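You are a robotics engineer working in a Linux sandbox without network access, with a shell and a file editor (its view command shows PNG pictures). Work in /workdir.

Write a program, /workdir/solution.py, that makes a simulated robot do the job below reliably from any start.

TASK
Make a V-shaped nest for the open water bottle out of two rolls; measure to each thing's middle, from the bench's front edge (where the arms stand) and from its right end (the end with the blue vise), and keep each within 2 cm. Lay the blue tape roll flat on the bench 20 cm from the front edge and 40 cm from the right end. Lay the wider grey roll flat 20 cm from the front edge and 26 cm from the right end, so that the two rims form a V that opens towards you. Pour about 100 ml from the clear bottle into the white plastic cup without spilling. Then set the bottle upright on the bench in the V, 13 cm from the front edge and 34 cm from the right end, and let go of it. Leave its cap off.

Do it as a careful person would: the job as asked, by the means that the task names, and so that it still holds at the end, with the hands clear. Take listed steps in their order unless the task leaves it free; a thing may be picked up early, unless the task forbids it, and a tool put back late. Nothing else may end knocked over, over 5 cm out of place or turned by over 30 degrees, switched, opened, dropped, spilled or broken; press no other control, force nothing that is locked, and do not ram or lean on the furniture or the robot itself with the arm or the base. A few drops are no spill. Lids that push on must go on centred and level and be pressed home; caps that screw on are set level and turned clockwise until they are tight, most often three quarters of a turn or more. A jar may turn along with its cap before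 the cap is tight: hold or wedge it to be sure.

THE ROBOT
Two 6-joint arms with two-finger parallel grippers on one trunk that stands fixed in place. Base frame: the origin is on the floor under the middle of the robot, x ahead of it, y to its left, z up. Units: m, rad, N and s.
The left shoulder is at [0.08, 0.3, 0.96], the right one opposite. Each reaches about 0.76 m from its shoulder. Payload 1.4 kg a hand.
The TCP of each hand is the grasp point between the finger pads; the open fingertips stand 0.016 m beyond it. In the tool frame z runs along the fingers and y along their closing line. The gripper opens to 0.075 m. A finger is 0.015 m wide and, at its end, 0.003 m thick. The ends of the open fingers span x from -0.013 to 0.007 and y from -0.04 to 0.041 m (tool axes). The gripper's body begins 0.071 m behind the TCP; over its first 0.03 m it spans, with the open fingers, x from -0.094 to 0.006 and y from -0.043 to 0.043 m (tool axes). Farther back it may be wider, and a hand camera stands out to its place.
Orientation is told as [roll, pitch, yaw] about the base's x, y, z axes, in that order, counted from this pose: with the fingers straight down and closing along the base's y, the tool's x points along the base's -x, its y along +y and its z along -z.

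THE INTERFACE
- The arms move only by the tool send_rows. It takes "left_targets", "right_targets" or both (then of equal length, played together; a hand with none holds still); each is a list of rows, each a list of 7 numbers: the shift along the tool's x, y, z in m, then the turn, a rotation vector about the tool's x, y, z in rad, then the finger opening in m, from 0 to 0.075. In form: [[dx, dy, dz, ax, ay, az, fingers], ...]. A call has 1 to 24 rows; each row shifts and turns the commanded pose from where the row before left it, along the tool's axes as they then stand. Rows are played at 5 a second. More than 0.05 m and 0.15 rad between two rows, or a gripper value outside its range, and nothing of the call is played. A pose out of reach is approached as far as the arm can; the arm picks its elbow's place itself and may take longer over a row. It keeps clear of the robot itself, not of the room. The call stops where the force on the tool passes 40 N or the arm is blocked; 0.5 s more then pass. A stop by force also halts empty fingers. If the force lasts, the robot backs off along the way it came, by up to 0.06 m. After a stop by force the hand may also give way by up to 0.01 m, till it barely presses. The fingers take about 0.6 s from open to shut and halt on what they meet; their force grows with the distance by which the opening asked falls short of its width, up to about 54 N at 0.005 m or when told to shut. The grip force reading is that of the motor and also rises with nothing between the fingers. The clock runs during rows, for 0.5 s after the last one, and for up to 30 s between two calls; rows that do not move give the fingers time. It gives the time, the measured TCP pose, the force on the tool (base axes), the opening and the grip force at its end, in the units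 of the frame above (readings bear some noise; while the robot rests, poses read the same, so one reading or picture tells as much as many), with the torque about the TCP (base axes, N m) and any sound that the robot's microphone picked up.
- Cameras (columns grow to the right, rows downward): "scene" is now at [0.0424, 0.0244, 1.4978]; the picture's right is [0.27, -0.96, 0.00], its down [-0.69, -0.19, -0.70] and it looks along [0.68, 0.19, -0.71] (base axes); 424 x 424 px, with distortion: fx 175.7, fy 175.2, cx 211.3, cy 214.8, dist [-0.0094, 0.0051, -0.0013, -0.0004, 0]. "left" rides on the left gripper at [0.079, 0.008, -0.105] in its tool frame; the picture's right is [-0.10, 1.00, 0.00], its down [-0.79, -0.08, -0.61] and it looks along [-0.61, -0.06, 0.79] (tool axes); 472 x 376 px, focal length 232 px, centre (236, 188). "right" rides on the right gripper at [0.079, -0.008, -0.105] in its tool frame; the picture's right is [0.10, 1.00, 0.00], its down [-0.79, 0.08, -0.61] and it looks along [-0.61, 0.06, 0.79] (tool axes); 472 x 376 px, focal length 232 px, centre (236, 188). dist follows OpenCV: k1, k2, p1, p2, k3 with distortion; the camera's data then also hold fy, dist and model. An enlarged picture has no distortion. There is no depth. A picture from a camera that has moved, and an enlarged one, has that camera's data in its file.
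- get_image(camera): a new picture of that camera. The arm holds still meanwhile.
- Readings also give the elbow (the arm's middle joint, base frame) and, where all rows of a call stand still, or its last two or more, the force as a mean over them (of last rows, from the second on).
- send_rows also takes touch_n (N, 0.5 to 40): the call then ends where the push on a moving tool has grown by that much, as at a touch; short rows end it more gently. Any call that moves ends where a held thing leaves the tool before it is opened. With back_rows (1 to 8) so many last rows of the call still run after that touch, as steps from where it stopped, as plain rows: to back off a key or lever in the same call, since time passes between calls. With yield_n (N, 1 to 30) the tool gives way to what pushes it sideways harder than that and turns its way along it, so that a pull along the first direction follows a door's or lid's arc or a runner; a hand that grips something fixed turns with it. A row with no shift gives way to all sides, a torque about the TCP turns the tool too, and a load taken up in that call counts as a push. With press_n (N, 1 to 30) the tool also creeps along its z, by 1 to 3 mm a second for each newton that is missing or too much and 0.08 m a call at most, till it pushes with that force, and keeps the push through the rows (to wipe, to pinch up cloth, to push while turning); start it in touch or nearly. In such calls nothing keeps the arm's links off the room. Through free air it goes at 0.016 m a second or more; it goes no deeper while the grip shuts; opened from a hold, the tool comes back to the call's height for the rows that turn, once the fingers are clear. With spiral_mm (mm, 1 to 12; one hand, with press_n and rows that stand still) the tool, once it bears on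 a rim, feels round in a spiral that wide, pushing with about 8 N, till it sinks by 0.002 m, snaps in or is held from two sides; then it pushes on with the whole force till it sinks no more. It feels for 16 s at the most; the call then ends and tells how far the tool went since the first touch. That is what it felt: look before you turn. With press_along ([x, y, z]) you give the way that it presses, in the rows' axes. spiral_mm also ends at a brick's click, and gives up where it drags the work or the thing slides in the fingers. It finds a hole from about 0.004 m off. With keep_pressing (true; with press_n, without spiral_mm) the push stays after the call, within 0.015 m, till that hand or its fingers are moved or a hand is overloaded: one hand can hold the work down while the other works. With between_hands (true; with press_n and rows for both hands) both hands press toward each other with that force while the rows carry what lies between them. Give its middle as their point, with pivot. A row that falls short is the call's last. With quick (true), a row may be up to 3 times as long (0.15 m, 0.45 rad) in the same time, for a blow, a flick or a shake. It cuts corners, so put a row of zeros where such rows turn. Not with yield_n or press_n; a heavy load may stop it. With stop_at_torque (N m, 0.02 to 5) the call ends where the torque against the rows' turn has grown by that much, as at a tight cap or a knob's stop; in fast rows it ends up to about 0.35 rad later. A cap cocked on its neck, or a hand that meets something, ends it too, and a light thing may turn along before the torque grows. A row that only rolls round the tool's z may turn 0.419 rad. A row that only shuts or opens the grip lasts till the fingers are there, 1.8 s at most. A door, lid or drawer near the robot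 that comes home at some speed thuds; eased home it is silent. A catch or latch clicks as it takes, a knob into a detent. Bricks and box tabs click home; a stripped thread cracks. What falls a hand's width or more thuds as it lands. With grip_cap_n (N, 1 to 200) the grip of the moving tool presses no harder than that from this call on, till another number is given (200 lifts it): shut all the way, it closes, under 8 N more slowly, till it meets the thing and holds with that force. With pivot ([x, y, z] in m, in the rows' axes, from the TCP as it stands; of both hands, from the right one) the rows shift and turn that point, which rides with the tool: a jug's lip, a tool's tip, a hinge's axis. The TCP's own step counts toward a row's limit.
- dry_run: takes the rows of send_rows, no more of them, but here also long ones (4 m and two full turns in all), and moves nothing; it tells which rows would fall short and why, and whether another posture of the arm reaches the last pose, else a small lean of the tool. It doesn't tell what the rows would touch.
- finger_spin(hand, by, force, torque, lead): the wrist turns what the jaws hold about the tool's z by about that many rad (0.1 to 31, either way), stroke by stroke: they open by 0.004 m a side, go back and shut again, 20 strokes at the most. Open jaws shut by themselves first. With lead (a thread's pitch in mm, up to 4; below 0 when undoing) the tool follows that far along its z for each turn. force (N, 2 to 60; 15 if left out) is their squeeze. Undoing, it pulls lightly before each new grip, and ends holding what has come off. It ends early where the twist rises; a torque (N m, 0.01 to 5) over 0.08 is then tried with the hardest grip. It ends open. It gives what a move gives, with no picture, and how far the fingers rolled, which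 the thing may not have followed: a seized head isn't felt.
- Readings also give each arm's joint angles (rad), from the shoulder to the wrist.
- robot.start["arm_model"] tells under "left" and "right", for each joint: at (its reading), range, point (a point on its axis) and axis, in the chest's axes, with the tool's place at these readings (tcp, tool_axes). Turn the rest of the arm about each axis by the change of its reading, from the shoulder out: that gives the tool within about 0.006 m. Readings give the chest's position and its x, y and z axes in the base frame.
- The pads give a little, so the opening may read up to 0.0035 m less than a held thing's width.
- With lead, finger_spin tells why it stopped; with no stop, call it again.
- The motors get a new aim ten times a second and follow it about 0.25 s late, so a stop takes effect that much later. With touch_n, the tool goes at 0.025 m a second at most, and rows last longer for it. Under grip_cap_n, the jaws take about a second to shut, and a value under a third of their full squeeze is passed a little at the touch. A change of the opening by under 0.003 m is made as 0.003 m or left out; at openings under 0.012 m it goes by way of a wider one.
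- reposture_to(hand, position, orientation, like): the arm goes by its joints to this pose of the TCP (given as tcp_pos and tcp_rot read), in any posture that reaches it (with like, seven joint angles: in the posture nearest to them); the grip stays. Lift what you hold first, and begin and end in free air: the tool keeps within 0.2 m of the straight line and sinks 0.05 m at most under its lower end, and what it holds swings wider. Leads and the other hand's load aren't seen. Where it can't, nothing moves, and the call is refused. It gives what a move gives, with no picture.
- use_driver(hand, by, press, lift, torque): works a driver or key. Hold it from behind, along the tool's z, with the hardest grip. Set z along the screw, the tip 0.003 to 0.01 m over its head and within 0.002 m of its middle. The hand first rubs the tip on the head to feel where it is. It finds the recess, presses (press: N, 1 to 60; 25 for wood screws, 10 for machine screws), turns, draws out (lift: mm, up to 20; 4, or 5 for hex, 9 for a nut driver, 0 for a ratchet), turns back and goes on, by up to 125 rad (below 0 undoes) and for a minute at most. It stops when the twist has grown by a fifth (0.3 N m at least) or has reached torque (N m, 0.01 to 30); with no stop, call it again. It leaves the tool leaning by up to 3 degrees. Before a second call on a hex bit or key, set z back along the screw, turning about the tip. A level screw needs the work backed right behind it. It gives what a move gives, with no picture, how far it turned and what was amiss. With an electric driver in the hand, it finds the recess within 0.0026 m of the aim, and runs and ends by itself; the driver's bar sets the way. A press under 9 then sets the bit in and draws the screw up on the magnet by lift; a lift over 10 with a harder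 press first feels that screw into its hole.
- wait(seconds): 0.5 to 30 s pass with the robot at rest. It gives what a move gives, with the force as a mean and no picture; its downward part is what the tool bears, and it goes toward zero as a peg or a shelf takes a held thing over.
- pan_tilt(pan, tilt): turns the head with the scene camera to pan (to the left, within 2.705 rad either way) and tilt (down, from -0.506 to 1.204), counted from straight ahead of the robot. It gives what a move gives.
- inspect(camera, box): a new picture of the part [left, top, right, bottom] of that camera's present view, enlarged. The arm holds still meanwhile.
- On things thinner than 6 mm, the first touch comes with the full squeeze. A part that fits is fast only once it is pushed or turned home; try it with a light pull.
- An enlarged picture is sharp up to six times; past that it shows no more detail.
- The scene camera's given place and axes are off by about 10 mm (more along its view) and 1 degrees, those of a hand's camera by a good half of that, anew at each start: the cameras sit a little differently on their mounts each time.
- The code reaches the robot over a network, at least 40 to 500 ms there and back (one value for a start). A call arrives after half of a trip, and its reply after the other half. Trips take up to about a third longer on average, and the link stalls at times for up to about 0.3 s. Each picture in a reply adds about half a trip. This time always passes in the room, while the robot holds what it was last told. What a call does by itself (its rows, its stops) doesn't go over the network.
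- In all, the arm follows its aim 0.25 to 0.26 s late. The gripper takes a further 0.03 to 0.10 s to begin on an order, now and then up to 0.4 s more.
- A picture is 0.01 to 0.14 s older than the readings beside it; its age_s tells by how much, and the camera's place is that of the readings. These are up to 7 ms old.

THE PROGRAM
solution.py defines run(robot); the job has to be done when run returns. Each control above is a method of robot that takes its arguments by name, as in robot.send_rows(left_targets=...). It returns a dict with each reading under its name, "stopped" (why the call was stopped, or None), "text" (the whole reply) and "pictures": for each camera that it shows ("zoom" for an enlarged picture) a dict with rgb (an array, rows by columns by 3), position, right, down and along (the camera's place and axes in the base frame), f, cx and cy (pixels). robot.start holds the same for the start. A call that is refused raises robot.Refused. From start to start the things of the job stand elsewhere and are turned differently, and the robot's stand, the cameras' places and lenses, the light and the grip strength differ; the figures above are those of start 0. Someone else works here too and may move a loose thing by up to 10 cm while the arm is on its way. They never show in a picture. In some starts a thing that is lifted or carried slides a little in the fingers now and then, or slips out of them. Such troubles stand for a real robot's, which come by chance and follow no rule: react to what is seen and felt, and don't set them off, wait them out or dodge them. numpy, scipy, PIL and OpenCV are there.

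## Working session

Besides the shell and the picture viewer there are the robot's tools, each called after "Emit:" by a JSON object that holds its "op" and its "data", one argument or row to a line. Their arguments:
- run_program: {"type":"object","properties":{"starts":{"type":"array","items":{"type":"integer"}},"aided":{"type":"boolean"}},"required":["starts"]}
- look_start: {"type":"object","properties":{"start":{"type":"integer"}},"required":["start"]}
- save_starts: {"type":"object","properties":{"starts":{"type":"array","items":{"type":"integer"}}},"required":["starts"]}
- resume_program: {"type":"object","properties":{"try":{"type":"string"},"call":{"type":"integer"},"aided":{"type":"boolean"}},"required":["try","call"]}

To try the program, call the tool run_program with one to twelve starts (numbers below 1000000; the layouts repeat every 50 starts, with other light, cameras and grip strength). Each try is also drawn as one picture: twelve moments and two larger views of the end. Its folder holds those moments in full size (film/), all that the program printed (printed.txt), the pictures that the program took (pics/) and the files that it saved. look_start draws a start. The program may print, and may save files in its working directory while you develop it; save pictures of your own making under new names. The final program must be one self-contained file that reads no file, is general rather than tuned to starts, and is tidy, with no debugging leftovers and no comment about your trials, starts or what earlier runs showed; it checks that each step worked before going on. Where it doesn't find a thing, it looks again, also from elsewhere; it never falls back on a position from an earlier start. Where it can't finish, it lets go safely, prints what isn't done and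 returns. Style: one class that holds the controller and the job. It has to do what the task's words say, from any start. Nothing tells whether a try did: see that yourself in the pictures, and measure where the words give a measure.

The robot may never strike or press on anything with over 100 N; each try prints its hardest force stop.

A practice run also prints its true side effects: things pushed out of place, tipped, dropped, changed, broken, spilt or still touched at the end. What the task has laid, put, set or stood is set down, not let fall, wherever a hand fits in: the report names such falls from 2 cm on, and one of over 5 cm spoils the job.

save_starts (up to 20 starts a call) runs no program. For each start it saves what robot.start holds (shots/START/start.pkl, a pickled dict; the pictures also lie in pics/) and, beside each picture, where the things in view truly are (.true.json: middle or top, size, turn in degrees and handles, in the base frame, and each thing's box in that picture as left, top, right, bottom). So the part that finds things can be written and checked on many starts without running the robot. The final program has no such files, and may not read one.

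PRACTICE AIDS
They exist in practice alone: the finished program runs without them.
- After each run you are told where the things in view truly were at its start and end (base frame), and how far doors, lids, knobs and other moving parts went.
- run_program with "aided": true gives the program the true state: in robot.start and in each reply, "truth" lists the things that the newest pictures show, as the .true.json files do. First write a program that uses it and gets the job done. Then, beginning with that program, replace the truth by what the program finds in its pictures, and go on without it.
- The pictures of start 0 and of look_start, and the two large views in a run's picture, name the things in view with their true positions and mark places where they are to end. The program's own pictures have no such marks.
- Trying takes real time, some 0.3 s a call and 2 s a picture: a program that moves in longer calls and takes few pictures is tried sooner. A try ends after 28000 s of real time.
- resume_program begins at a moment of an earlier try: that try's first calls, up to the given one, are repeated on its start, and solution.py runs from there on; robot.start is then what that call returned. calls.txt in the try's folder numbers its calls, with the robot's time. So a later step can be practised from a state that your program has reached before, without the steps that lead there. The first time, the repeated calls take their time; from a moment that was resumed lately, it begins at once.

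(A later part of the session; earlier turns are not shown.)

```bash
cd /workdir && sed -n 330,760p solution.py
```

```text
            self.play({hand: path[first:first + stride]})

    def travel(self, hand, goal):
        """Take an empty hand to a posture through free air."""
        if np.abs(goal - self.aim[hand]).max() > 1e-6:
            self.play({hand: self.swing(hand, self.route(hand, goal))}, rest=0)
            self.play({hand: self.swing(hand, goal)}, rest=2)
            if np.abs(self.joints(hand) - goal).max() > 0.12:
                self.halt(hand)
                raise RuntimeError("the %s arm fell short of its aim" % hand)

    def set_jaws(self, hand, opening, **options):
        """Open or shut the jaws, and give them time."""
        self.opening[hand] = opening
        self.play({hand: self.aim[hand]}, rest=5, **options)
    # ------------------------------------------------------------------ pictures

    def camera_at(self, hand, joints, fault):
        """The place and the axes (right, down, along) of a hand's camera."""
        tcp, axes = self.forward(hand, joints + fault[:6])[:2]
        shift, lens = self.mount[hand]
        return tcp + fault[12:] + axes @ (shift + fault[6:9]), axes @ self.turn(fault[9:12]) @ lens

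    @staticmethod
    def project(view, points):
        """The pixels of points; what lies behind the camera falls far outside the picture."""
        local = (points - view.eye) @ view.axes
        return view.centre + view.focal * local[..., :2] / np.maximum(local[..., 2:], 1e-4)

    @staticmethod
    def hand_balls(opening):
        """The balls of the fingers, the palm and the camera, in that order."""
        finger = FINGER_BALLS + [0, opening / 2, 0, 0]
        return np.vstack([finger, finger * [1, -1, 1, 1], PALM_BALLS, CAMERA_BALLS])

    def arm_balls(self, hand, joints, opening):
        """The middles and the radii of balls that fill out the hand and the forearm."""
        tcp, axes, elbow, wrist = self.forward(hand, joints + self.fault[hand][:6])
        balls = self.hand_balls(opening)
        middles = tcp[..., None, :] + balls[:, :3] @ np.swapaxes(axes, -1, -2)
        forearm = np.linspace(wrist, elbow, 6, axis=-2)
        return (np.concatenate([middles, forearm], -2) + self.fault[hand][12:],
                np.concatenate([balls[:, 3], np.full(6, 0.045)]))

    def photograph(self, hand, blur=1.0):
        """A picture from a hand, with its camera's pose by the readings."""
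        picture = self.robot.get_image(camera=hand)["pictures"][hand]
        view = self.prepare(picture, blur)
        view.hand, view.joints, view.close_ups = hand, self.joints(hand), {}
        view.play, view.leeway = np.zeros(6), PLAY_SPREAD
        view.arms = {arm: (self.joints(arm), self.reading[arm + "_gripper_width"]) for arm in HANDS}
        view.eye, view.axes = self.camera_at(hand, view.joints, self.fault[hand])
        self.mask_arms(view)
        grey = cv2.cvtColor(picture["rgb"], cv2.COLOR_RGB2GRAY)
        spots, looks = cv2.SIFT_create(contrastThreshold=0.02).detectAndCompute(
            grey, view.free.astype(np.uint8))
        view.spots = np.array([spot.pt for spot in spots]).reshape(-1, 2) - 0.25
        view.looks = np.sqrt(looks / looks.sum(1, keepdims=True)) if spots else np.zeros((0, 128))
        return view

    def close_up(self, view, name):
        """An enlarged picture of a thing, taken while the camera is still where it took the view."""
        pixels = self.project(view, self.outline(name, self.place[name], view.eye, 24)[0])
        frame = np.array(view.free.shape[::-1])
        size = frame * np.clip(1.25 * (np.ptp(pixels, axis=0) / frame).max(), 1 / 6, 1)
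        corner = np.clip((pixels.min(0) + pixels.max(0) - size) / 2, 0, frame - size)
        box = np.concatenate([corner, corner + size]).astype(int).tolist()
        close = self.prepare(self.robot.inspect(camera=view.hand, box=box)["pictures"]["zoom"])
        grid = np.stack(np.indices(close.grain.shape)[::-1], -1)
        close.free = self.lookup(view.free, view.centre + (grid - close.centre) * view.focal / close.focal)
        close.free[[0, -1]] = close.free[:, [0, -1]] = False
        close.eye, close.axes = view.eye, view.axes
        return close

    @staticmethod
    def prepare(picture, blur=1.0):
        """A smoothed picture, and the direction of its edges as a doubled angle."""
        image = cv2.GaussianBlur(picture["rgb"].astype(np.float32), (0, 0), 0.7)
        slope = (cv2.Sobel(image, -1, 1, 0) + 1j * cv2.Sobel(image, -1, 0, 1)) / 8
        square = ndimage.gaussian_filter((slope ** 2).sum(2), blur)
        power = ndimage.gaussian_filter((np.abs(slope) ** 2).sum(2), blur)
        return SimpleNamespace(image=image, grain=square / (power + 25.0 / blur), focal=picture["f"],
                               centre=np.array([picture["cx"], picture["cy"]]))

    def mask_arms(self, view):
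        """Mark the pixels that neither arm covers."""
        free = np.ones(view.image.shape[:2], np.uint8)
        for hand, (joints, opening) in view.arms.items():
            middles, radii = self.arm_balls(hand, joints, opening)
            count = 2 * len(FINGER_BALLS) if hand == view.hand else None
            depths = (middles - view.eye) @ view.axes[:, 2]
            for pixel, depth, radius in list(zip(self.project(view, middles), depths, radii))[:count]:
                if depth > 0.03:
                    cv2.circle(free, tuple(map(int, pixel)), int(view.focal * radius / depth) + 3, 0, -1)
        free[[0, 1, -2, -1]] = free[:, [0, 1, -2, -1]] = free[275:, 75:-75] = 0
        view.free = free > 0

    @staticmethod
    def lookup(table, pixels):
        """The entries of a picture-shaped table at pixels, from its border where they miss it."""
        columns, rows = np.moveaxis(np.rint(pixels), -1, 0)
        return table[np.clip(rows, 0, table.shape[0] - 1).astype(int),
                     np.clip(columns, 0, table.shape[1] - 1).astype(int)]

    def unhidden(self, eye, points, but=()):
        """Which points none of the known things hides from the eye."""
        seen = np.ones(points.shape[:-1], bool)
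        ray = eye - points
        for name, place in self.place.items():
            if name not in but:
                top = np.clip((BENCH_Z + HEIGHT[name] - points[..., 2]) / ray[..., 2], 0, 1)
                top[ray[..., 2] < 0] = 1
                apart = place - points[..., :2]
                share = np.clip((apart * ray[..., :2]).sum(-1) / (ray[..., :2] ** 2).sum(-1), 0, top)
                miss = np.linalg.norm(apart - share[..., None] * ray[..., :2], axis=-1)
                seen &= (top == 0) | (miss > RADIUS[name] + 0.003)
        return seen

    def fingertips(self, views):
        """Where the open fingers end in one hand's pictures, as (tool points, pixels)."""
        bright = np.log(np.max([view.image.max(2) for view in views], axis=0) + 20)
        shift, lens = self.mount[views[0].hand]
        camera = SimpleNamespace(eye=shift, axes=lens, focal=views[0].focal, centre=views[0].centre)
        tips, pixels = [], []
        for side in (1, -1):
            wedge = np.array([[-0.001, 0.0, 0.016], [-0.001, 0.002, 0.016], [0.007, 0.008, -0.015],
                              [-0.028, 0.0, -0.015]])
            wedge = (wedge + [0, OPEN / 2, 0]) * [1, side, 1]
            corners = self.project(camera, wedge)
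            column, row = corners[0].astype(int)
            pattern = np.full((29, 29), 255, np.uint8)
            cv2.fillConvexPoly(pattern, np.int32((corners - [column - 14, row - 8]) * 16), 0, cv2.LINE_AA, 4)
            fit = cv2.matchTemplate(bright[row - 38:row + 51, column - 44:column + 45],
                                    np.float32(pattern), cv2.TM_CCOEFF_NORMED)
            _, best, _, at = cv2.minMaxLoc(cv2.resize(fit, None, fx=5, fy=5, interpolation=cv2.INTER_CUBIC))
            if best > 0.7:
                tips.append([0.003, side * OPEN / 2, 0.018])
                pixels.append(corners[0] + (np.array(at) - 2) / 5 - 30)
        return np.reshape(tips, (-1, 3)), np.reshape(pixels, (-1, 2))

    # ------------------------------------------------------------------ outlines

    @staticmethod
    def outline(name, places, eye, count):
        """Points on the edges that a thing shows to the eye, and the edges' directions there."""
        toward = eye[:2] - places
        bearing = np.arctan2(toward[..., 1:], toward[..., :1])
        distance = np.linalg.norm(toward, axis=-1, keepdims=True)
        parts = []
        for radius, height, whole in CIRCLES[name]:
            whole = whole and eye[2] > BENCH_Z + height + 0.01
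            share = np.linspace(-1, 1, count if whole else count // 2, endpoint=False) + 1 / count
            angle = bearing + share * (np.pi if whole else 1.3)
            parts.append(np.broadcast_arrays(angle, radius, height, 0.0, 1.0, 0.0))
        for low_radius, low, high_radius, high in FLANKS[name]:
            share = np.linspace(0.1, 0.9, max(2, int(count * (high - low) / 0.3)))
            radius = low_radius + share * (high_radius - low_radius)
            for side in (1, -1):
                angle = bearing + side * np.arccos(np.minimum(radius / distance, 1))
                parts.append(np.broadcast_arrays(angle, radius, low + share * (high - low),
                                                 (high_radius - low_radius) / (high - low), 0.0, 1.0))
        angle, radius, height, flare, around, up = np.concatenate(parts, axis=-1)
        cos, sin = np.cos(angle), np.sin(angle)
        return (np.stack([places[..., :1] + radius * cos, places[..., 1:] + radius * sin,
                          BENCH_Z + height], -1),
                np.stack([flare * cos - around * sin, flare * sin + around * cos, up], -1))

    def on_bench(self, measures, bench=None):
        """Base-frame places for distances from the front edge and from the right end."""
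        front, end, skew = self.bench if bench is None else bench
        return [front, end] + np.asarray(measures) @ self.about(EZ, skew)[:2, :2].T

    @staticmethod
    def raised(places, height=0.0):
        """The points at a height above places on the bench."""
        places = np.asarray(places)
        return np.concatenate([places, np.full(places.shape[:-1] + (1,), BENCH_Z + height)], -1)

    def agreement(self, view, points, directions, but=()):
        """How well the picture's edges run along an outline at each point, and which show."""
        pixels = self.project(view, points)
        along = (self.project(view, points + 1e-4 * directions) - pixels) @ [1, 1j]
        seen = self.lookup(view.free, pixels) & self.unhidden(view.eye, points, but)
        across = -along.conj() / (along + 1e-12)
        return (self.lookup(view.grain, pixels) * across).real * seen, seen

    def search(self, name, views, middle, reach, step):
        """The place within `reach` of `middle` that best fits a thing's outline, and how well."""
        offsets = [np.arange(-half, half + step / 2, step) for half in np.broadcast_to(reach, 2)]
        places = middle + np.stack(np.meshgrid(*offsets, indexing="ij"), -1)
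        total = weight = 0.0
        for view in views:
            fit, seen = self.agreement(view, *self.outline(name, places, view.eye, 24), (name,))
            total = total + fit.mean(-1)
            weight = weight + seen.mean(-1)
        score = total / np.maximum(weight, 0.4 * len(views))
        for other in self.place.keys() - {name, self.holds()}:
            score *= np.linalg.norm(places - self.place[other], axis=-1) > RADIUS[name] + RADIUS[other] - 0.02
        best = np.unravel_index(score.argmax(), score.shape)
        return places[best], score[best]

    def edge_points(self, view, points, directions, but, reach):
        """For the outline's points that show: the nearest strong edge's pixel and its normal."""
        pixels = self.project(view, points)
        along = self.project(view, points + 1e-4 * directions) - pixels
        normals = along[:, ::-1] * [-1, 1] / (np.linalg.norm(along, axis=1, keepdims=True) + 1e-12)
        offsets = np.arange(-reach - 0.5, reach + 0.6, 0.25)
        probes = pixels[:, None] + offsets[:, None] * normals[:, None]
        profile = cv2.remap(view.image, np.float32(probes), None, cv2.INTER_CUBIC)
        strength = np.linalg.norm(profile[:, 4:] - profile[:, :-4], axis=2)
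        offsets = offsets[2:-2]
        peaks = strength == ndimage.maximum_filter1d(strength, 5, axis=1)
        best = (peaks * np.sqrt(strength) * np.exp(-(offsets / reach) ** 2)).argmax(1)
        inner, each = np.clip(best, 1, len(offsets) - 2), np.arange(len(points))
        before, peak, after = (strength[each, inner + step] for step in (-1, 0, 1))
        fine = offsets[inner] + 0.125 * (after - before) / (2 * peak - before - after + 1e-6)
        good = ((best == inner) & (peak > 6) & self.lookup(view.free, pixels)
                & self.unhidden(view.eye, points, but))
        return good, pixels + fine[:, None] * normals, normals

    def gather_edges(self, views, names, reach):
        """Edges of the bench and the named things: view, owner, point on it, pixel and normal."""
        found = [np.zeros((0, 9))]
        for index, view in enumerate(views):
            for owner, name in enumerate(names):
                close = view.close_ups.get(name, view)
                close.eye, close.axes, zoom = view.eye, view.axes, close.focal / view.focal
                points, directions = self.outline(name, self.place[name], view.eye, 48)
                good, pixels, normals = self.edge_points(close, points, directions, (name,),
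                                                         reach * zoom ** 0.6)
                pixels = view.centre + (pixels - close.centre) / zoom
                points[:, :2] -= self.place[name]
                found.append(np.c_[np.tile([index, owner], (len(good), 1)), points, pixels, normals][good])
            for axis, length in enumerate((0.5, 0.9) if len(views) > 1 else ()):
                measures = np.outer(np.arange(0.01, length, 0.015), np.eye(2)[axis])
                good, pixels, normals = self.edge_points(
                    view, self.raised(self.on_bench(measures)), np.eye(3)[axis], (), reach)
                found.append(np.c_[np.tile([index, -1], (len(good), 1)), self.raised(measures),
                                   pixels, normals][good])
        found = np.vstack(found)
        return found[:, 0].astype(int), found[:, 1].astype(int), found[:, 2:5], found[:, 5:7], found[:, 7:]

    # ------------------------------------------------------------------ calibration

    @staticmethod
    def pair_up(looks, others):
        """Indices of the spots in two sets that look like each other and like no third."""
        if min(len(looks), len(others)) < 2:
            return np.zeros(0, int), np.zeros(0, int)
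        unlike = 1 - looks @ others.T
        best = unlike.argmin(1)
        first, second = np.partition(unlike, 1, axis=1)[:, :2].T
        good = (first < 0.56 * second) & (unlike.argmin(0)[best] == np.arange(len(best)))
        return np.flatnonzero(good), best[good]

    def track(self, views):
        """Landmarks that three views or more show: for each sighting its view, spot and landmark."""
        starts = np.cumsum([0] + [len(view.spots) for view in views])
        links = [np.zeros((2, 0), int)]
        for i, one in enumerate(views):
            for k, two in enumerate(views[:i]):
                ours, theirs = self.pair_up(one.looks, two.looks)
                if len(ours) >= 15:
                    _, good = cv2.findEssentialMat(one.spots[ours], two.spots[theirs], one.focal,
                                                   tuple(one.centre), cv2.RANSAC, 0.999, 1.0)
                    if good is not None and (good > 0).sum() >= 15:
                        links.append(np.array([starts[i] + ours, starts[k] + theirs])[:, good[:, 0] > 0])
        links = np.hstack(links)
        graph = sparse.coo_matrix((np.ones(links.shape[1]), tuple(links)), (starts[-1],) * 2)
        groups = csgraph.connected_components(graph, directed=False)[1]
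        owner = np.repeat(np.arange(len(views)), np.diff(starts))
        sightings = np.bincount(groups)
        distinct = np.bincount(np.unique(np.c_[groups, owner], axis=0)[:, 0])
        keep = np.flatnonzero(((sightings >= 3) & (sightings == distinct))[groups])
        _, first, landmark = np.unique(groups[keep], return_index=True, return_inverse=True)
        spots = np.vstack([view.spots for view in views])[keep]
        self.looks = np.vstack([view.looks for view in views])[keep], landmark
        guesses = np.array([views[index].eye + views[index].axes
                            @ np.append((spot - views[index].centre) / views[index].focal, 1)
                            for index, spot in zip(owner[keep][first], spots[first])]) - ANCHOR
        self.landmarks = np.c_[guesses[:, 1:], np.ones(len(guesses))] / np.maximum(guesses[:, :1], 0.1)
        return owner[keep], landmark, spots

    @staticmethod
    def rays_to(landmarks, eyes):
        """A landmark is kept as its two slopes and its inverse depth, seen from ANCHOR along x."""
        return np.c_[np.ones(len(landmarks)), landmarks[:, :2]] + landmarks[:, 2:] * (ANCHOR - eyes)

    def adjust(self, views, sightings, names, schedule, tips=None):
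        """Fit the cameras' poses and the named things' places to landmarks and edges.

        `names` tells for each thing how far off its place may be. Each round of the schedule gives
        the pixels by which landmarks and edges may be off. With `tips` this is the survey: the
        arms' faults, the bench and the landmarks are fitted too.
        """
        survey = tips is not None
        seen_in, landmark, spots = sightings
        joints = np.array([view.joints for view in views])
        left = np.array([view.hand == "left" for view in views])
        focal, centre = views[0].focal, views[0].centre
        state = np.concatenate([self.fault["left"], self.fault["right"], self.bench,
                                *[self.place[name] for name in names], *[view.play for view in views]])
        spread = np.concatenate([np.tile(FAULT_SPREAD, 2) * survey, np.array([0.1, 0.1, 0.01]) * survey,
                                 np.repeat(list(names.values()), 2),
                                 np.repeat([view.leeway for view in views], 6)])
        places = slice(33, 33 + 2 * len(names))
        expected = np.zeros(len(state))
        expected[30:32], expected[places] = state[30:32], state[places]
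        free = np.flatnonzero(spread)

        def cameras(state):
            eyes, axes = np.zeros((len(views), 3)), np.zeros((len(views), 3, 3))
            truly = joints + state[places.stop:].reshape(-1, 6)
            for hand, own, fault in zip(HANDS, (left, ~left), (state[:15], state[15:30])):
                eyes[own], axes[own] = self.camera_at(hand, truly[own], fault)
            return eyes, axes

        def pixels_of(rays, axes):
            local = np.einsum("...i,...ij->...j", rays, axes)
            return centre + focal * local[:, :2] / local[:, 2:]

        def misses(state, landmarks):
            eyes, axes = cameras(state)
            rays = self.rays_to(landmarks[landmark], eyes[seen_in])
            parts = [(pixels_of(rays, axes[seen_in]) - spots).ravel()]
            if edges:
                index, owner, points, pixels, normals = edges
                points = points.copy()
                points[:, :2] += np.append(state[places], [0, 0]).reshape(-1, 2)[owner]
                points[owner < 0, :2] = self.on_bench(points[owner < 0, :2], state[30:33])
                parts.append(((pixels_of(points - eyes[index], axes[index]) - pixels) * normals).sum(1))
            for hand, fault in zip(HANDS, (state[:15], state[15:30])) if survey else ():
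                (shift, lens), (points, pixels) = self.mount[hand], tips[hand]
                parts.append((pixels_of(points - shift - fault[6:9], self.turn(fault[9:12]) @ lens)
                              - pixels).ravel())
            return np.concatenate(parts)

        count = 2 * len(spots)
        for spot_slack, edge_reach in schedule:
            edges = edge_reach and self.gather_edges(views, names, edge_reach)
            miss = misses(state, self.landmarks)
            slopes = np.array([misses(state + nudge, self.landmarks) - miss
                               for nudge in 1e-6 * np.eye(len(state))[free]]).T / 1e-6
            weight = np.full(len(miss), 4.0)
            weight[:count] = np.repeat(4 / (spot_slack ** 2 + (miss[:count].reshape(-1, 2) ** 2).sum(1)), 2)
            if edges:
                part = slice(count, count + len(edges[0]))
                weight[part] = 1 / ((0.2 * edge_reach) ** 2 + miss[part] ** 2)
            normal = slopes.T @ (weight[:, None] * slopes) + np.diag(spread[free] ** -2.0)
            pull = slopes.T @ (weight * miss) + (state - expected)[free] / spread[free] ** 2
            if survey:
                own = np.array([(misses(state, self.landmarks + nudge) - miss)[:count]
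                                for nudge in 1e-6 * np.eye(3)]).T / 1e-6
                columns = 3 * np.repeat(landmark, 2)[:, None] + np.arange(3)
                own = sparse.csr_matrix((own.ravel(), columns.ravel(), 3 * np.arange(count + 1)))
                weighted = own.T @ sparse.diags(weight[:count])
                solve = splu((weighted @ own + 0.1 * sparse.identity(own.shape[1])).tocsc()).solve
                coupling, own_pull = weighted @ slopes[:count], weighted @ miss[:count]
                normal -= coupling.T @ solve(coupling)
                pull -= coupling.T @ solve(own_pull)
            step = -np.linalg.solve(normal, pull)
            if survey:
                self.landmarks -= solve(own_pull + coupling @ step).reshape(-1, 3)
            state[free] += step
            self.fault = {"left": state[:15].copy(), "right": state[15:30].copy()}
            self.bench = state[30:33].copy()
            self.place.update(zip(names, state[places].reshape(-1, 2).copy()))
            for view, play, eye, axes in zip(views, state[places.stop:].reshape(-1, 6), *cameras(state)):
                view.play, view.eye, view.axes = play.copy(), eye, axes
        return np.linalg.norm(miss[:count].reshape(-1, 2), axis=1)

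    def find_bench(self, views):
        """Find the front edge and the right end of the bench, as the lines that fit best."""
        for axis, tries, span in ((0, (0.25, 0.55), (-0.2, 0.4)), (1, (-0.6, -0.1), (0.5, 0.8))):
            across, along = np.meshgrid(np.arange(*tries, 0.002), np.arange(*span, 0.015), indexing="ij")
            points = self.raised(np.stack([along, across] if axis else [across, along], -1))
            fit, seen = np.sum([self.agreement(view, points, np.eye(3)[1 - axis]) for view in views], (0, 3))
            score = fit / np.maximum(seen, 0.2 * len(views) * along.shape[1])
            if score.max() < 0.4:
                raise RuntimeError("the edges of the bench were not found")
            self.bench[axis] = across[score.argmax(), 0]

    def map_clutter(self, views):
        """Map how far each spot of the bench is from stuff that has no part in the job."""
        measures = np.stack(np.indices(MAP_SHAPE), -1) * MAP_STEP
        points = self.raised(self.on_bench(measures))
        bare = (measures < 0.02).any(-1)
        for view in views:
            pixels = self.project(view, points)
            flat = np.log(cv2.remap(view.image, np.float32(pixels), None, cv2.INTER_LINEAR) + 20)
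            detail = np.linalg.norm(cv2.Laplacian(cv2.GaussianBlur(flat, (0, 0), 0.8), -1), axis=2)
            plain = (self.lookup(view.free, pixels) & self.unhidden(view.eye, points)
                     & (ndimage.maximum_filter(detail, 2) < 0.025))
            if plain.any():
                hue = flat[..., ::2] - flat[..., 1:2]
                plain &= np.linalg.norm(hue - np.median(hue[plain], axis=0), axis=2) < 0.25
                bare |= self.large_patches(ndimage.binary_opening(plain, iterations=2), 0.013)
        for name, place in self.place.items():
            bare |= np.linalg.norm(points[..., :2] - place, axis=2) < RADIUS[name] + 0.025
        clutter = self.large_patches(ndimage.binary_opening(~bare, np.ones((7, 7))), 0.005)
        self.clutter = ndimage.distance_transform_edt(~clutter) * MAP_STEP

    @staticmethod
    def large_patches(marked, area):
        """The marked cells of the map that hang together over more than an area."""
        patches = ndimage.label(marked)[0]
        return marked & (np.bincount(patches.ravel())[patches] * MAP_STEP ** 2 > area)

    def sightings_in(self, views):
        """The landmarks of the survey that show in later views, in the form that `track` gives."""
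        looks, landmarks = self.looks
        found = [np.zeros((0, 4))]
        for index, view in enumerate(views):
            pixels = self.project(view, view.eye + self.rays_to(self.landmarks, view.eye))[landmarks]
            near = np.abs(view.spots[:, None] - pixels).max(2) < 10
            alike = near * (view.looks @ looks.T)
            good = alike.max(1) > 0.92
            found.append(np.c_[np.full(len(good), index), landmarks[alike.argmax(1)], view.spots][good])
        found = np.vstack(found)
        return found[:, 0].astype(int), found[:, 1].astype(int), found[:, 2:]

    def keep_fixed_landmarks(self, misses):
        """Forget the sightings that fit badly, and those of the things that will be moved."""
        looks, landmarks = self.looks
        points = ANCHOR + self.rays_to(self.landmarks, ANCHOR) / np.maximum(self.landmarks[:, 2:], 1e-3)
        fixed = np.bincount(landmarks, misses < 1) >= 3
        for name, place in self.place.items():
            fixed &= np.linalg.norm(points[:, :2] - place, axis=1) > RADIUS[name] + 0.03
        keep = fixed[landmarks] & (misses < 1)
        self.looks = looks[keep], landmarks[keep]
```

```bash
cd /workdir && sed -n 760,1160p solution.py
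```

```text
    # ------------------------------------------------------------------ planning

    def measures(self, places):
        """The distances of base-frame places from the front edge and from the right end."""
        return (places - self.bench[:2]) @ self.about(EZ, self.bench[2])[:2, :2]

    def gaps(self, middles, radii, but=()):
        """How far the nearest of some balls is from the clutter and the things on the bench."""
        places, rise = middles[..., :2], middles[..., 2] - BENCH_Z
        aside = self.lookup(self.clutter, self.measures(places)[..., ::-1] / MAP_STEP)
        gap = np.hypot(aside, np.maximum(rise - CLUTTER_HEIGHT, 0))
        for name, place in self.place.items():
            if name not in but:
                aside = np.linalg.norm(places - place, axis=-1) - RADIUS[name]
                apart = np.hypot(np.maximum(aside, 0), np.maximum(rise - HEIGHT[name], 0))
                gap = np.minimum(gap, apart - 0.008 * (name == "bottle"))
        return (gap - radii).min(-1)

    def elbow_room(self, name, places, but=()):
        """How far a thing that stood at these places would be from all else, and from the edges."""
        measures = self.measures(places)
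        room = np.minimum(self.lookup(self.clutter, measures[..., ::-1] / MAP_STEP) + 0.01,
                          measures.min(-1) + RADIUS[name] / 2)
        for other, place in self.place.items():
            if other != name and other not in but:
                room = np.minimum(room, np.linalg.norm(places - place, axis=-1) - RADIUS[other])
        return room - RADIUS[name]

    @staticmethod
    def ease(joints):
        """How far a posture is from the joints' ends, from a straight arm and from a folded one."""
        return (np.minimum(joints - JOINT_MIN, JOINT_MAX - joints) - JOINT_MARGIN).min(-1)

    def airspace(self, hand, joints, others):
        """How far an empty hand is from the bench, all on it, the trunk and the other arm's postures."""
        middles, radii = self.arm_balls(hand, joints, OPEN)
        theirs, their_radii = self.arm_balls(OTHER[hand], np.atleast_2d(others), OPEN)
        nearest = cKDTree(theirs.reshape(-1, 3)).query(middles, distance_upper_bound=0.25)[0]
        trunk = np.linalg.norm(middles[..., :2], axis=-1) - 0.17
        fixed = np.minimum(np.minimum(nearest - their_radii.max(), trunk), middles[..., 2] - BENCH_Z)
        return np.minimum(self.gaps(middles, radii), (fixed - radii).min(-1))

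    def postures(self, hand, count):
        """The survey's postures, followed by random ones."""
        drawn = self.random.uniform([-0.5, -0.8, 0.5, -0.3, -1.3, -1.95],
                                    [1.1, 1.0, 2.3, 1.45, 1.3, 1.95], (count, 6))
        return np.vstack([SURVEY, drawn]) * ([-1, 1, 1, 1, -1, -1] if hand == "left" else 1)

    def route(self, hand, goal):
        """A posture by way of which an empty hand gets to the goal through free air."""
        start, other = self.aim[hand], [self.aim[OTHER[hand]], self.command[OTHER[hand]]]
        middle = (start + goal) / 2
        vias = np.vstack([middle, self.postures(hand, 100), *[
            centre + self.random.normal(0, 0.25, (60, 6)) for centre in (start, middle, goal)]])
        vias = vias[self.ease(vias) > -0.1]
        paths = np.concatenate([np.linspace(start, vias, 12, axis=1), np.linspace(vias, goal, 12, axis=1)], 1)
        tcp = self.forward(hand, paths)[0]
        from_ends = [np.linalg.norm(tcp - tcp[:, end, None], axis=2) for end in (0, -1)]
        room = self.airspace(hand, paths, other)
        wanted = np.minimum(np.minimum(room[:, :1] + from_ends[0] / 5, room[:, -1:] + from_ends[1] / 5), 0.04)
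        lack = (wanted - room).max(1)
        if lack.min() > 0.02:
            raise RuntimeError("there is no free way for the %s hand" % hand)
        return vias[(np.linalg.norm(np.diff(paths, axis=1), axis=2).sum(1) + 300 * lack).argmin()]

    def station(self, hand, points, name, busy, grip, steep):
        """A posture whose camera sees the points past the other arm, which will pass the `busy`
        postures and end in the last one. `steep` is the sine that the line of sight should have."""
        joints = np.vstack([self.aim[hand], self.postures(hand, 30000)])
        liking = np.ones(len(joints))
        liking[:1 + len(SURVEY)] = [1.3] + [1.4] * len(SURVEY)
        eyes, axes = self.camera_at(hand, joints, self.fault[hand])
        rays = points.mean(0) - eyes
        distance = np.linalg.norm(rays, axis=1)
        right, down, along = np.einsum("ni,nij->jn", rays, axes)
        liking *= np.clip(1 - (steep + rays[:, 2] / distance) / 0.2, 0, 1) ** 2
        keep = np.flatnonzero((np.abs(right) < 0.75 * along) & (np.abs(down / along + 0.33) < 0.27)
                              & (along > 0) & (liking > 0) & (distance > 0.22))
        keep = keep[self.airspace(hand, joints[keep], busy) > 0.04]
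        middles, radii = self.arm_balls(grip.hand, busy[-1], HOLDS[grip.name].opening)
        if name != grip.name:
            middles, radii = map(np.concatenate, zip((middles, radii), self.bottle_balls(grip, busy[-1])))
        landmarks = self.landmarks[np.unique(self.looks[1])]
        scores = []
        for index in keep:
            sight = eyes[index] - points
            share = np.clip(((middles[:, None] - points) * sight).sum(2) / (sight ** 2).sum(1), 0, 1)
            apart = np.linalg.norm(points + share[..., None] * sight - middles[:, None], axis=2)
            seen = (apart > radii[:, None]).all(0) & self.unhidden(eyes[index], points, (name, grip.name))
            local = self.rays_to(landmarks, eyes[index]) @ axes[index]
            marks = (np.abs(local[:, :2] + [0, 0.2] * local[:, 2:]) < [1.0, 0.6] * local[:, 2:]).all(1).mean()
            if name != grip.name:  # the water is gauged on the cup's far wall
                liking[index] *= seen[np.argsort((sight ** 2).sum(1))[-3:]].mean() ** 2
            scores.append(liking[index] * seen.mean() ** 2 * min(0.1 + marks, 0.4) / (distance[index] + 0.1))
        if not np.any(scores):
            raise RuntimeError("the %s camera gets no view of the %s" % (hand, name))
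        return joints[keep[np.argmax(scores)]]

    @staticmethod
    def grip_offset(name, pitch, side):
        """Where the TCP is from the middle of a thing's foot: ahead, to the left and up."""
        hold, sin, cos = HOLDS[name], np.sin(pitch), np.cos(pitch)
        if name == "bottle":  # as low as the camera under the hand allows
            return np.array([0.0, 0.0, max(0.075, 0.04 + 0.082 * sin - 0.11 * cos)])
        depth = min(hold.depth, (hold.chord - 0.02 * cos) * cos / sin)
        return np.array([depth * sin / cos / 2 - 0.003 * cos - 0.016 * sin, side * hold.wall,
                         HEIGHT[name] - depth + 0.016 * cos + 0.007 * sin])

    def grips(self, name):
        """The ways to hold a thing, each with a cost."""
        hold = HOLDS[name]
        sides = (1, -1) if hold.wall else (0,)
        for hand, turn, side in product(HANDS, np.radians(range(-60, 61, 12)), sides):
            for rank, pitch in enumerate(np.radians(hold.pitches)):
                kinds = ((name, hand), (name, hand, side, rank), (name, hand, side, turn))
                mishaps = sum(self.mishaps[kind] for kind in kinds)
                cost = 0.1 * rank + 0.03 * rank ** 2 + 0.8 * abs(turn) + 0.15 * mishaps
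                yield SimpleNamespace(name=name, hand=hand, turn=turn, pitch=pitch, origin=self.place[name],
                                      offset=self.grip_offset(name, pitch, side), kinds=kinds, cost=cost,
                                      lean=-side * CUP_FLARE * (name == "cup"))

    def holding(self, grip, places, lift=0.0, back=0.0, tilt=0.0):
        """The postures that hold a thing at these places, or stand back from that.

        The tool swings with the arm, save with the cup, which must not be turned. A tilt turns it
        about the level line through the TCP that points ahead."""
        places, lift, back = np.asarray(places), np.asarray(lift)[..., None], np.asarray(back)[..., None]
        level = self.about(EZ, self.heading(grip, places))
        tcp = self.raised(places) + level @ grip.offset + lift * EZ - back * level[..., 0]
        axes = level @ self.about(EX, tilt + grip.lean) @ self.attitude(0.0, grip.pitch)
        return self.joints_for(grip.hand, tcp, axes)

    @staticmethod
    def heading(grip, places):
        """The direction in which the fingers point, seen from above."""
        x, y = np.moveaxis((grip.origin if grip.name == "cup" else places) - BASE[grip.hand][:2], -1, 0)
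        return np.arctan2(y, x) + grip.turn

    def way_in(self, grip, place, stages=np.linspace(0, 3, 7)):
        """The postures from the stand-off, at stage 0, to the hold, at stage 3."""
        back, lift = (np.interp(stages, range(4), part) for part in np.transpose(HOLDS[grip.name].way))
        return self.holding(grip, place, lift, back)

    def bottle_balls(self, grip, joints):
        """Balls that fill out the bottle in the hand."""
        tcp, axes = self.pose_at(grip.hand, joints)
        heights, radii = BOTTLE_BALLS.T
        local = (np.outer(heights, EZ) - grip.offset) @ self.attitude(0.0, grip.pitch)
        return tcp[..., None, :] + local @ np.swapaxes(axes, -1, -2), radii

    def strain(self, grip, joints, opening, but):
        """A cost for postures: it grows near things and near the joints' ends, and is infinite there."""
        room = self.gaps(*self.arm_balls(grip.hand, joints, opening), (grip.name, *but))
        ease = self.ease(joints)
        cost = 2 * np.exp((ROOM - room) / 0.008) + np.exp(-ease / 0.1)
        return np.where((room < ROOM) | (ease < 0), np.inf, cost)

    def carry_way(self, grip, start, goal, but=()):
        """Places that lead a held thing round the others, just above the bench, and their cost."""
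        if np.linalg.norm(goal - start) < 0.02:
            return np.array([start, goal]), 0.0
        corner = goal - 0.01 * np.floor(self.measures(goal) / 0.01)
        places = (corner + 0.01 * np.stack(np.indices((42, 92)), -1)).reshape(-1, 2)
        first, last = (np.linalg.norm(places - end, axis=1).argmin() for end in (start, goal))
        room = self.elbow_room(grip.name, places, but)
        from_ends = np.minimum(*(np.linalg.norm(places - end, axis=1) for end in (start, goal)))
        free = np.flatnonzero(room > np.minimum(from_ends / 2 - 0.008, ROOM))
        cost = np.full(len(places), np.inf)
        cost[free] = 1 + 8 * np.exp(-room[free] / 0.01) + self.strain(
            grip, self.holding(grip, places[free], LIFT), HOLDS[grip.name].width, but)
        free = np.flatnonzero(np.isfinite(cost))
        one, two = free[cKDTree(places[free]).query_pairs(0.023, output_type="ndarray").T]
        lengths = np.linalg.norm(places[one] - places[two], axis=1) * (cost[one] + cost[two]) / 2
        graph = sparse.csr_matrix((lengths, (one, two)), (len(places),) * 2)
        totals, before = csgraph.dijkstra(graph, False, last, True)
        if np.isinf(totals[first]):
            return None, np.inf
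        way = [start]
        node = before[first]
        while node >= 0:
            way.append(places[node])
            node = before[node]
        return np.array(way), totals[first]

    def plan_carry(self, name, goal, but=()):
        """The best grip and way to bring a thing to the goal, if the things in `but` were gone."""
        start, grips, plans = self.place[name], [], []
        if self.elbow_room(name, goal, but) < -0.002:
            return None
        for grip in self.grips(name):
            joints = self.way_in(grip, np.array([[start], [goal]]))
            if self.ease(joints).min() > 0:
                grip.cost += self.strain(grip, joints, HOLDS[name].opening, but).max()
                grips.append(grip)
        for grip in sorted(grips, key=lambda grip: grip.cost)[:12]:
            if np.isfinite(grip.cost) and len(plans) < 3:
                way, cost = self.carry_way(grip, start, goal, but)
                if way is not None:
                    passes = np.vstack([self.way_in(grip, start), self.holding(grip, way, LIFT),
                                        self.way_in(grip, goal)])
                    plans.append(SimpleNamespace(grip=grip, way=way, passes=passes, cost=grip.cost + cost,
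                                                 side=0, finishes=True))
        return min(plans, key=lambda plan: plan.cost, default=None)

    def plan_pour(self, but=()):
        """The best grip and way to bring the bottle beside the cup and tilt it there."""
        start, options, plans = self.place["bottle"], [], []
        for grip in self.grips("bottle"):
            way_in = self.way_in(grip, start)
            if self.ease(way_in).min() > 0:
                grip.cost += self.strain(grip, way_in, OPEN, but).max()
                for side in (1, -1):
                    joints = self.pouring(grip, side, np.radians(np.linspace(0, MOST_TILT, 18)))
                    room = min(self.gaps(*self.bottle_balls(grip, joints), ("bottle", *but)).min(),
                               self.elbow_room("bottle", self.pour_place(grip, side), but))
                    middles, radii = self.arm_balls(grip.hand, joints, HOLDS["bottle"].width)
                    if min(room, (middles[..., 2] - radii).min() - BENCH_Z) > ROOM:
                        cost = self.strain(grip, joints, HOLDS["bottle"].width, but).max()
                        options.append((grip.cost + cost + (side != SIDE[grip.hand]), grip, side, joints))
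        for cost, grip, side, joints in sorted(options, key=lambda option: option[0])[:16]:
            way, length = self.carry_way(grip, start, self.pour_place(grip, side), but)
            if np.isfinite(cost + length):
                passes = np.vstack([self.way_in(grip, start), self.holding(grip, way, LIFT), joints])
                plans.append(SimpleNamespace(grip=grip, way=way, passes=passes, side=side, cost=cost + length,
                                             finishes=self.way_to_nest(grip, way[-1]) is not None))
                if plans[-1].finishes:
                    return plans[-1]
        return plans[0] if plans else None

    def way_to_nest(self, grip, start):
        """The way by which the bottle gets into the V without a change of grip, if there is one."""
        if np.isfinite(self.strain(grip, self.way_in(grip, self.final["bottle"]), OPEN, ()).max()):
            return self.carry_way(grip, start, self.final["bottle"])[0]
        return None

    def pour_place(self, grip, side):
        """Where the bottle is held to pour: square to the hand's heading, left of the cup for side 1."""
        place, beside = self.place["cup"], [-0.005, side * (HEIGHT["bottle"] - grip.offset[2] + 0.005)]
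        for _ in range(5):
            place = self.place["cup"] + self.about(EZ, self.heading(grip, place))[:2, :2] @ beside
        return place

    def pouring(self, grip, side, tilts):
        """The postures that raise the bottle and tilt it towards the cup."""
        lift = np.interp(tilts, (0.0, 0.4), (LIFT, POUR_HEIGHT - grip.offset[2]))
        return self.holding(grip, self.pour_place(grip, side), lift, tilt=side * tilts)

    def parkings(self, name, plan):
        """Plans that take a thing out of the way of another plan and off the final places."""
        grip, here = plan.grip, self.place[name]
        places = self.on_bench(np.stack(np.indices((17, 45)), -1).reshape(-1, 2) * 0.02 + 0.05)
        middles, radii = self.arm_balls(grip.hand, plan.passes, HOLDS[grip.name].opening)
        low = middles[..., 2] - radii < BENCH_Z + HEIGHT[name] + 0.03
        discs = np.vstack([np.c_[middles[low, :2], np.broadcast_to(radii, low.shape)[low]],
                           np.c_[plan.way, np.full(len(plan.way), RADIUS[grip.name])],
                           [[*self.final[other], RADIUS[other]] for other in THINGS]])
        room = (np.linalg.norm(places[:, None] - discs[:, :2], axis=2) - discs[:, 2]).min(1) - RADIUS[name]
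        room = np.minimum(room, self.elbow_room(name, places) + 0.01)
        cost = np.linalg.norm(places - here, axis=1) + 0.15 * np.exp(-(room - 0.025) / 0.02)
        cost[(room < 0.02) | (np.linalg.norm(places - here, axis=1) < 0.02)] = np.inf
        for _ in range(12):
            best = cost.argmin()
            parking = np.isfinite(cost[best]) and self.plan_carry(name, places[best])
            if parking:
                parking.finishes = False
                yield parking
            cost[np.linalg.norm(places - places[best], axis=1) < (0.09 if parking else 0.05)] = np.inf

    def arrange(self, fixed):
        """Share out the leeway: the final places, with the `fixed` things left where they are.

        Gives the places and the least slack that they leave to any limit or between two things.
        """
        anchors = np.array([self.cup_home if name == "cup" else self.goal(name) for name in THINGS])
        limits = np.array([self.cup_leeway if name == "cup" else TOLERANCE for name in THINGS])
        radii, reach, now = (np.array([table[name] for name in THINGS])
                             for table in (RADIUS, REACH, self.place))
        loose = np.array([name not in fixed for name in THINGS])
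        one, two = np.triu_indices(len(THINGS), 1)
        counts = np.concatenate([np.ones_like(loose), loose[one] | loose[two]])

        def laid_out(shares):
            return np.where(loose[:, None], anchors + limits[:, None] * shares.reshape(-1, 2), now)

        def slack(places):
            apart = np.linalg.norm(places[one] - places[two], axis=1) - radii[one] - radii[two]
            return np.concatenate([limits - np.linalg.norm(places - anchors, axis=1), apart])[counts]

        def cost(shares):
            places = laid_out(shares)
            beyond = np.linalg.norm(np.abs(places) - BASE["left"][:2], axis=1) - reach
            return (np.logaddexp.reduce(np.append(-slack(places) / 0.0015, -5.0)) + 0.5 * shares @ shares
                    + (np.maximum(beyond[loose], 0) ** 2).sum() / 0.002 ** 2)

        tries = [minimize(cost, np.outer(0.8 * (limits > TOLERANCE), way).ravel(), tol=1e-3)
                 for way in ((1, 0), (0, 1), (-1, 0), (0, -1))]
        places = laid_out(min(tries, key=lambda result: result.fun).x)
        return dict(zip(THINGS, places)), slack(places).min()

    def goal(self, name):
        """The place that the task names for a thing."""
        return self.on_bench(np.add(GOALS[name], [LIPPING, 0]))

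    # ------------------------------------------------------------------ looking

    def survey(self):
        """Look at the bench with both hands; find the arms' faults, the bench and the things."""
        for height, pitch in ((0.93, 0.25), (1.12, 0.6)):
            self.play({hand: self.line(hand, [0.27, BASE[hand][1], height], self.attitude(0.0, pitch), 0.03)
                       for hand in HANDS}, rest=0)
        views = []
        for index in range(len(SURVEY)):
            self.opening = dict.fromkeys(HANDS, OPEN if index < 3 else 0.0)
            self.play({hand: self.swing(hand, self.postures(hand, 0)[index], 0.04) for hand in HANDS}, rest=2)
            views += [self.photograph(hand) for hand in HANDS]
        tips = {hand: self.fingertips(views[first:6:2]) for first, hand in enumerate(HANDS)}
        sightings = self.track(views)
        self.adjust(views, sightings, {}, [(max(0.7, 20 * 0.55 ** turn), 0) for turn in range(10)], tips)
        self.find_bench(views)
        found = self.find(views[2:])
        misses = self.adjust(views, sightings, dict.fromkeys(found, 0.05),
                             [(0.7, reach) for reach in (6, 5, 4, 3, 3, 2, 2)], tips)
        self.keep_fixed_landmarks(misses)
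        self.map_clutter(views)
        self.surveyed = dict(self.fault)
        if len(found) < len(THINGS):
            self.look_again()
            self.map_clutter(views)
        self.cup_home = self.place["cup"]

    def find(self, views, doubt=0.0):
        """Search the whole work area, thing by thing; gives the names of those that are found."""
        known, self.place = self.place, {}
        for name, least in LEAST_FIT.items():
            place = self.search(name, views, self.on_bench((0.2, 0.47)), (0.19, 0.46), 0.007)[0]
            place, score = self.search(name, views, place, 0.012, 0.002)
            expected = name in known and np.linalg.norm(place - known[name]) < 0.012
            if score > least * (0.7 if expected else 1.0) + doubt:
                self.place[name] = place
        found, self.place = list(self.place), {**known, **self.place}
        return found

    def located_view(self, hand, blur=1.0):
        """A picture whose camera's pose has been fitted to the landmarks and the bench's edges."""
        view = self.photograph(hand, blur)
        self.adjust([view], self.sightings_in([view]), {}, [(slack, 0) for slack in (6, 3, 1.5, 0.7)])
        return view

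    def look_again(self):
        """Find all things anew, from more and more postures."""
        views, self.fault = [], dict(self.surveyed)
        for indices in ((1, 2, 3), (7, 0, 5), (6, 4)):
            for index, hand in product(indices, HANDS):
                posture = self.postures(hand, 0)[index]
                if self.airspace(hand, posture, self.aim[OTHER[hand]]) > 0.005:
                    self.opening[hand] = 0.0
                    with suppress(RuntimeError):
                        self.travel(hand, posture)
                    views.append(self.located_view(hand))
            found = self.find(views)
            self.adjust(views, self.sightings_in(views), dict.fromkeys(found, 0.01),
                        [(0.7, reach) for reach in (4, 3, 2, 2)])
            if len(found) == len(THINGS):
                return
        raise LookupError("not found: " + ", ".join(name for name in THINGS if name not in found))

    def shows(self, view, name):
        """Whether enough of a thing should show in a view to go by."""
        seen = self.agreement(view, *self.outline(name, self.place[name], view.eye, 24), (name,))[1]
        return seen.mean() > 0.35

    def confirm(self, view, name, reach):
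        """Where a view shows a thing, which must be within `reach` of where it is expected."""
        place, score = self.search(name, [view], self.place[name], reach, 0.002)
        rival = 0.0 if name == self.holds() else self.search(name, [view], self.place[name], 0.12, 0.004)[1]
        if score < 0.2 or score < min(rival - 0.15, 0.6):
            raise RuntimeError("the %s is not where it was" % name)
        return place

    def check_places(self, view):
        """Check that the things which show, but for the held one, are in their places; gives them."""
        names = [name for name in THINGS if name != self.holds() and self.shows(view, name)]
        for name in names:
            self.confirm(view, name, 0.014)
        return names

    def watch(self):
        """A picture from the hand that watches, checked for things that have moved."""
        view = self.photograph(OTHER[self.grip.hand])
        view.leeway = 0.0
        self.check_places(view)
        return view

    def measure(self, view, name):
        """Fit a thing's place to an enlarged picture from the hand that watches; gives the picture."""
        view.close_ups[name] = self.close_up(view, name)
        self.adjust([view], self.sightings_in([]), {name: 0.01}, [(0.7, reach) for reach in (3, 2, 1.5, 1)])
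        return view.close_ups[name]

    def sight(self, grip, reach):
```

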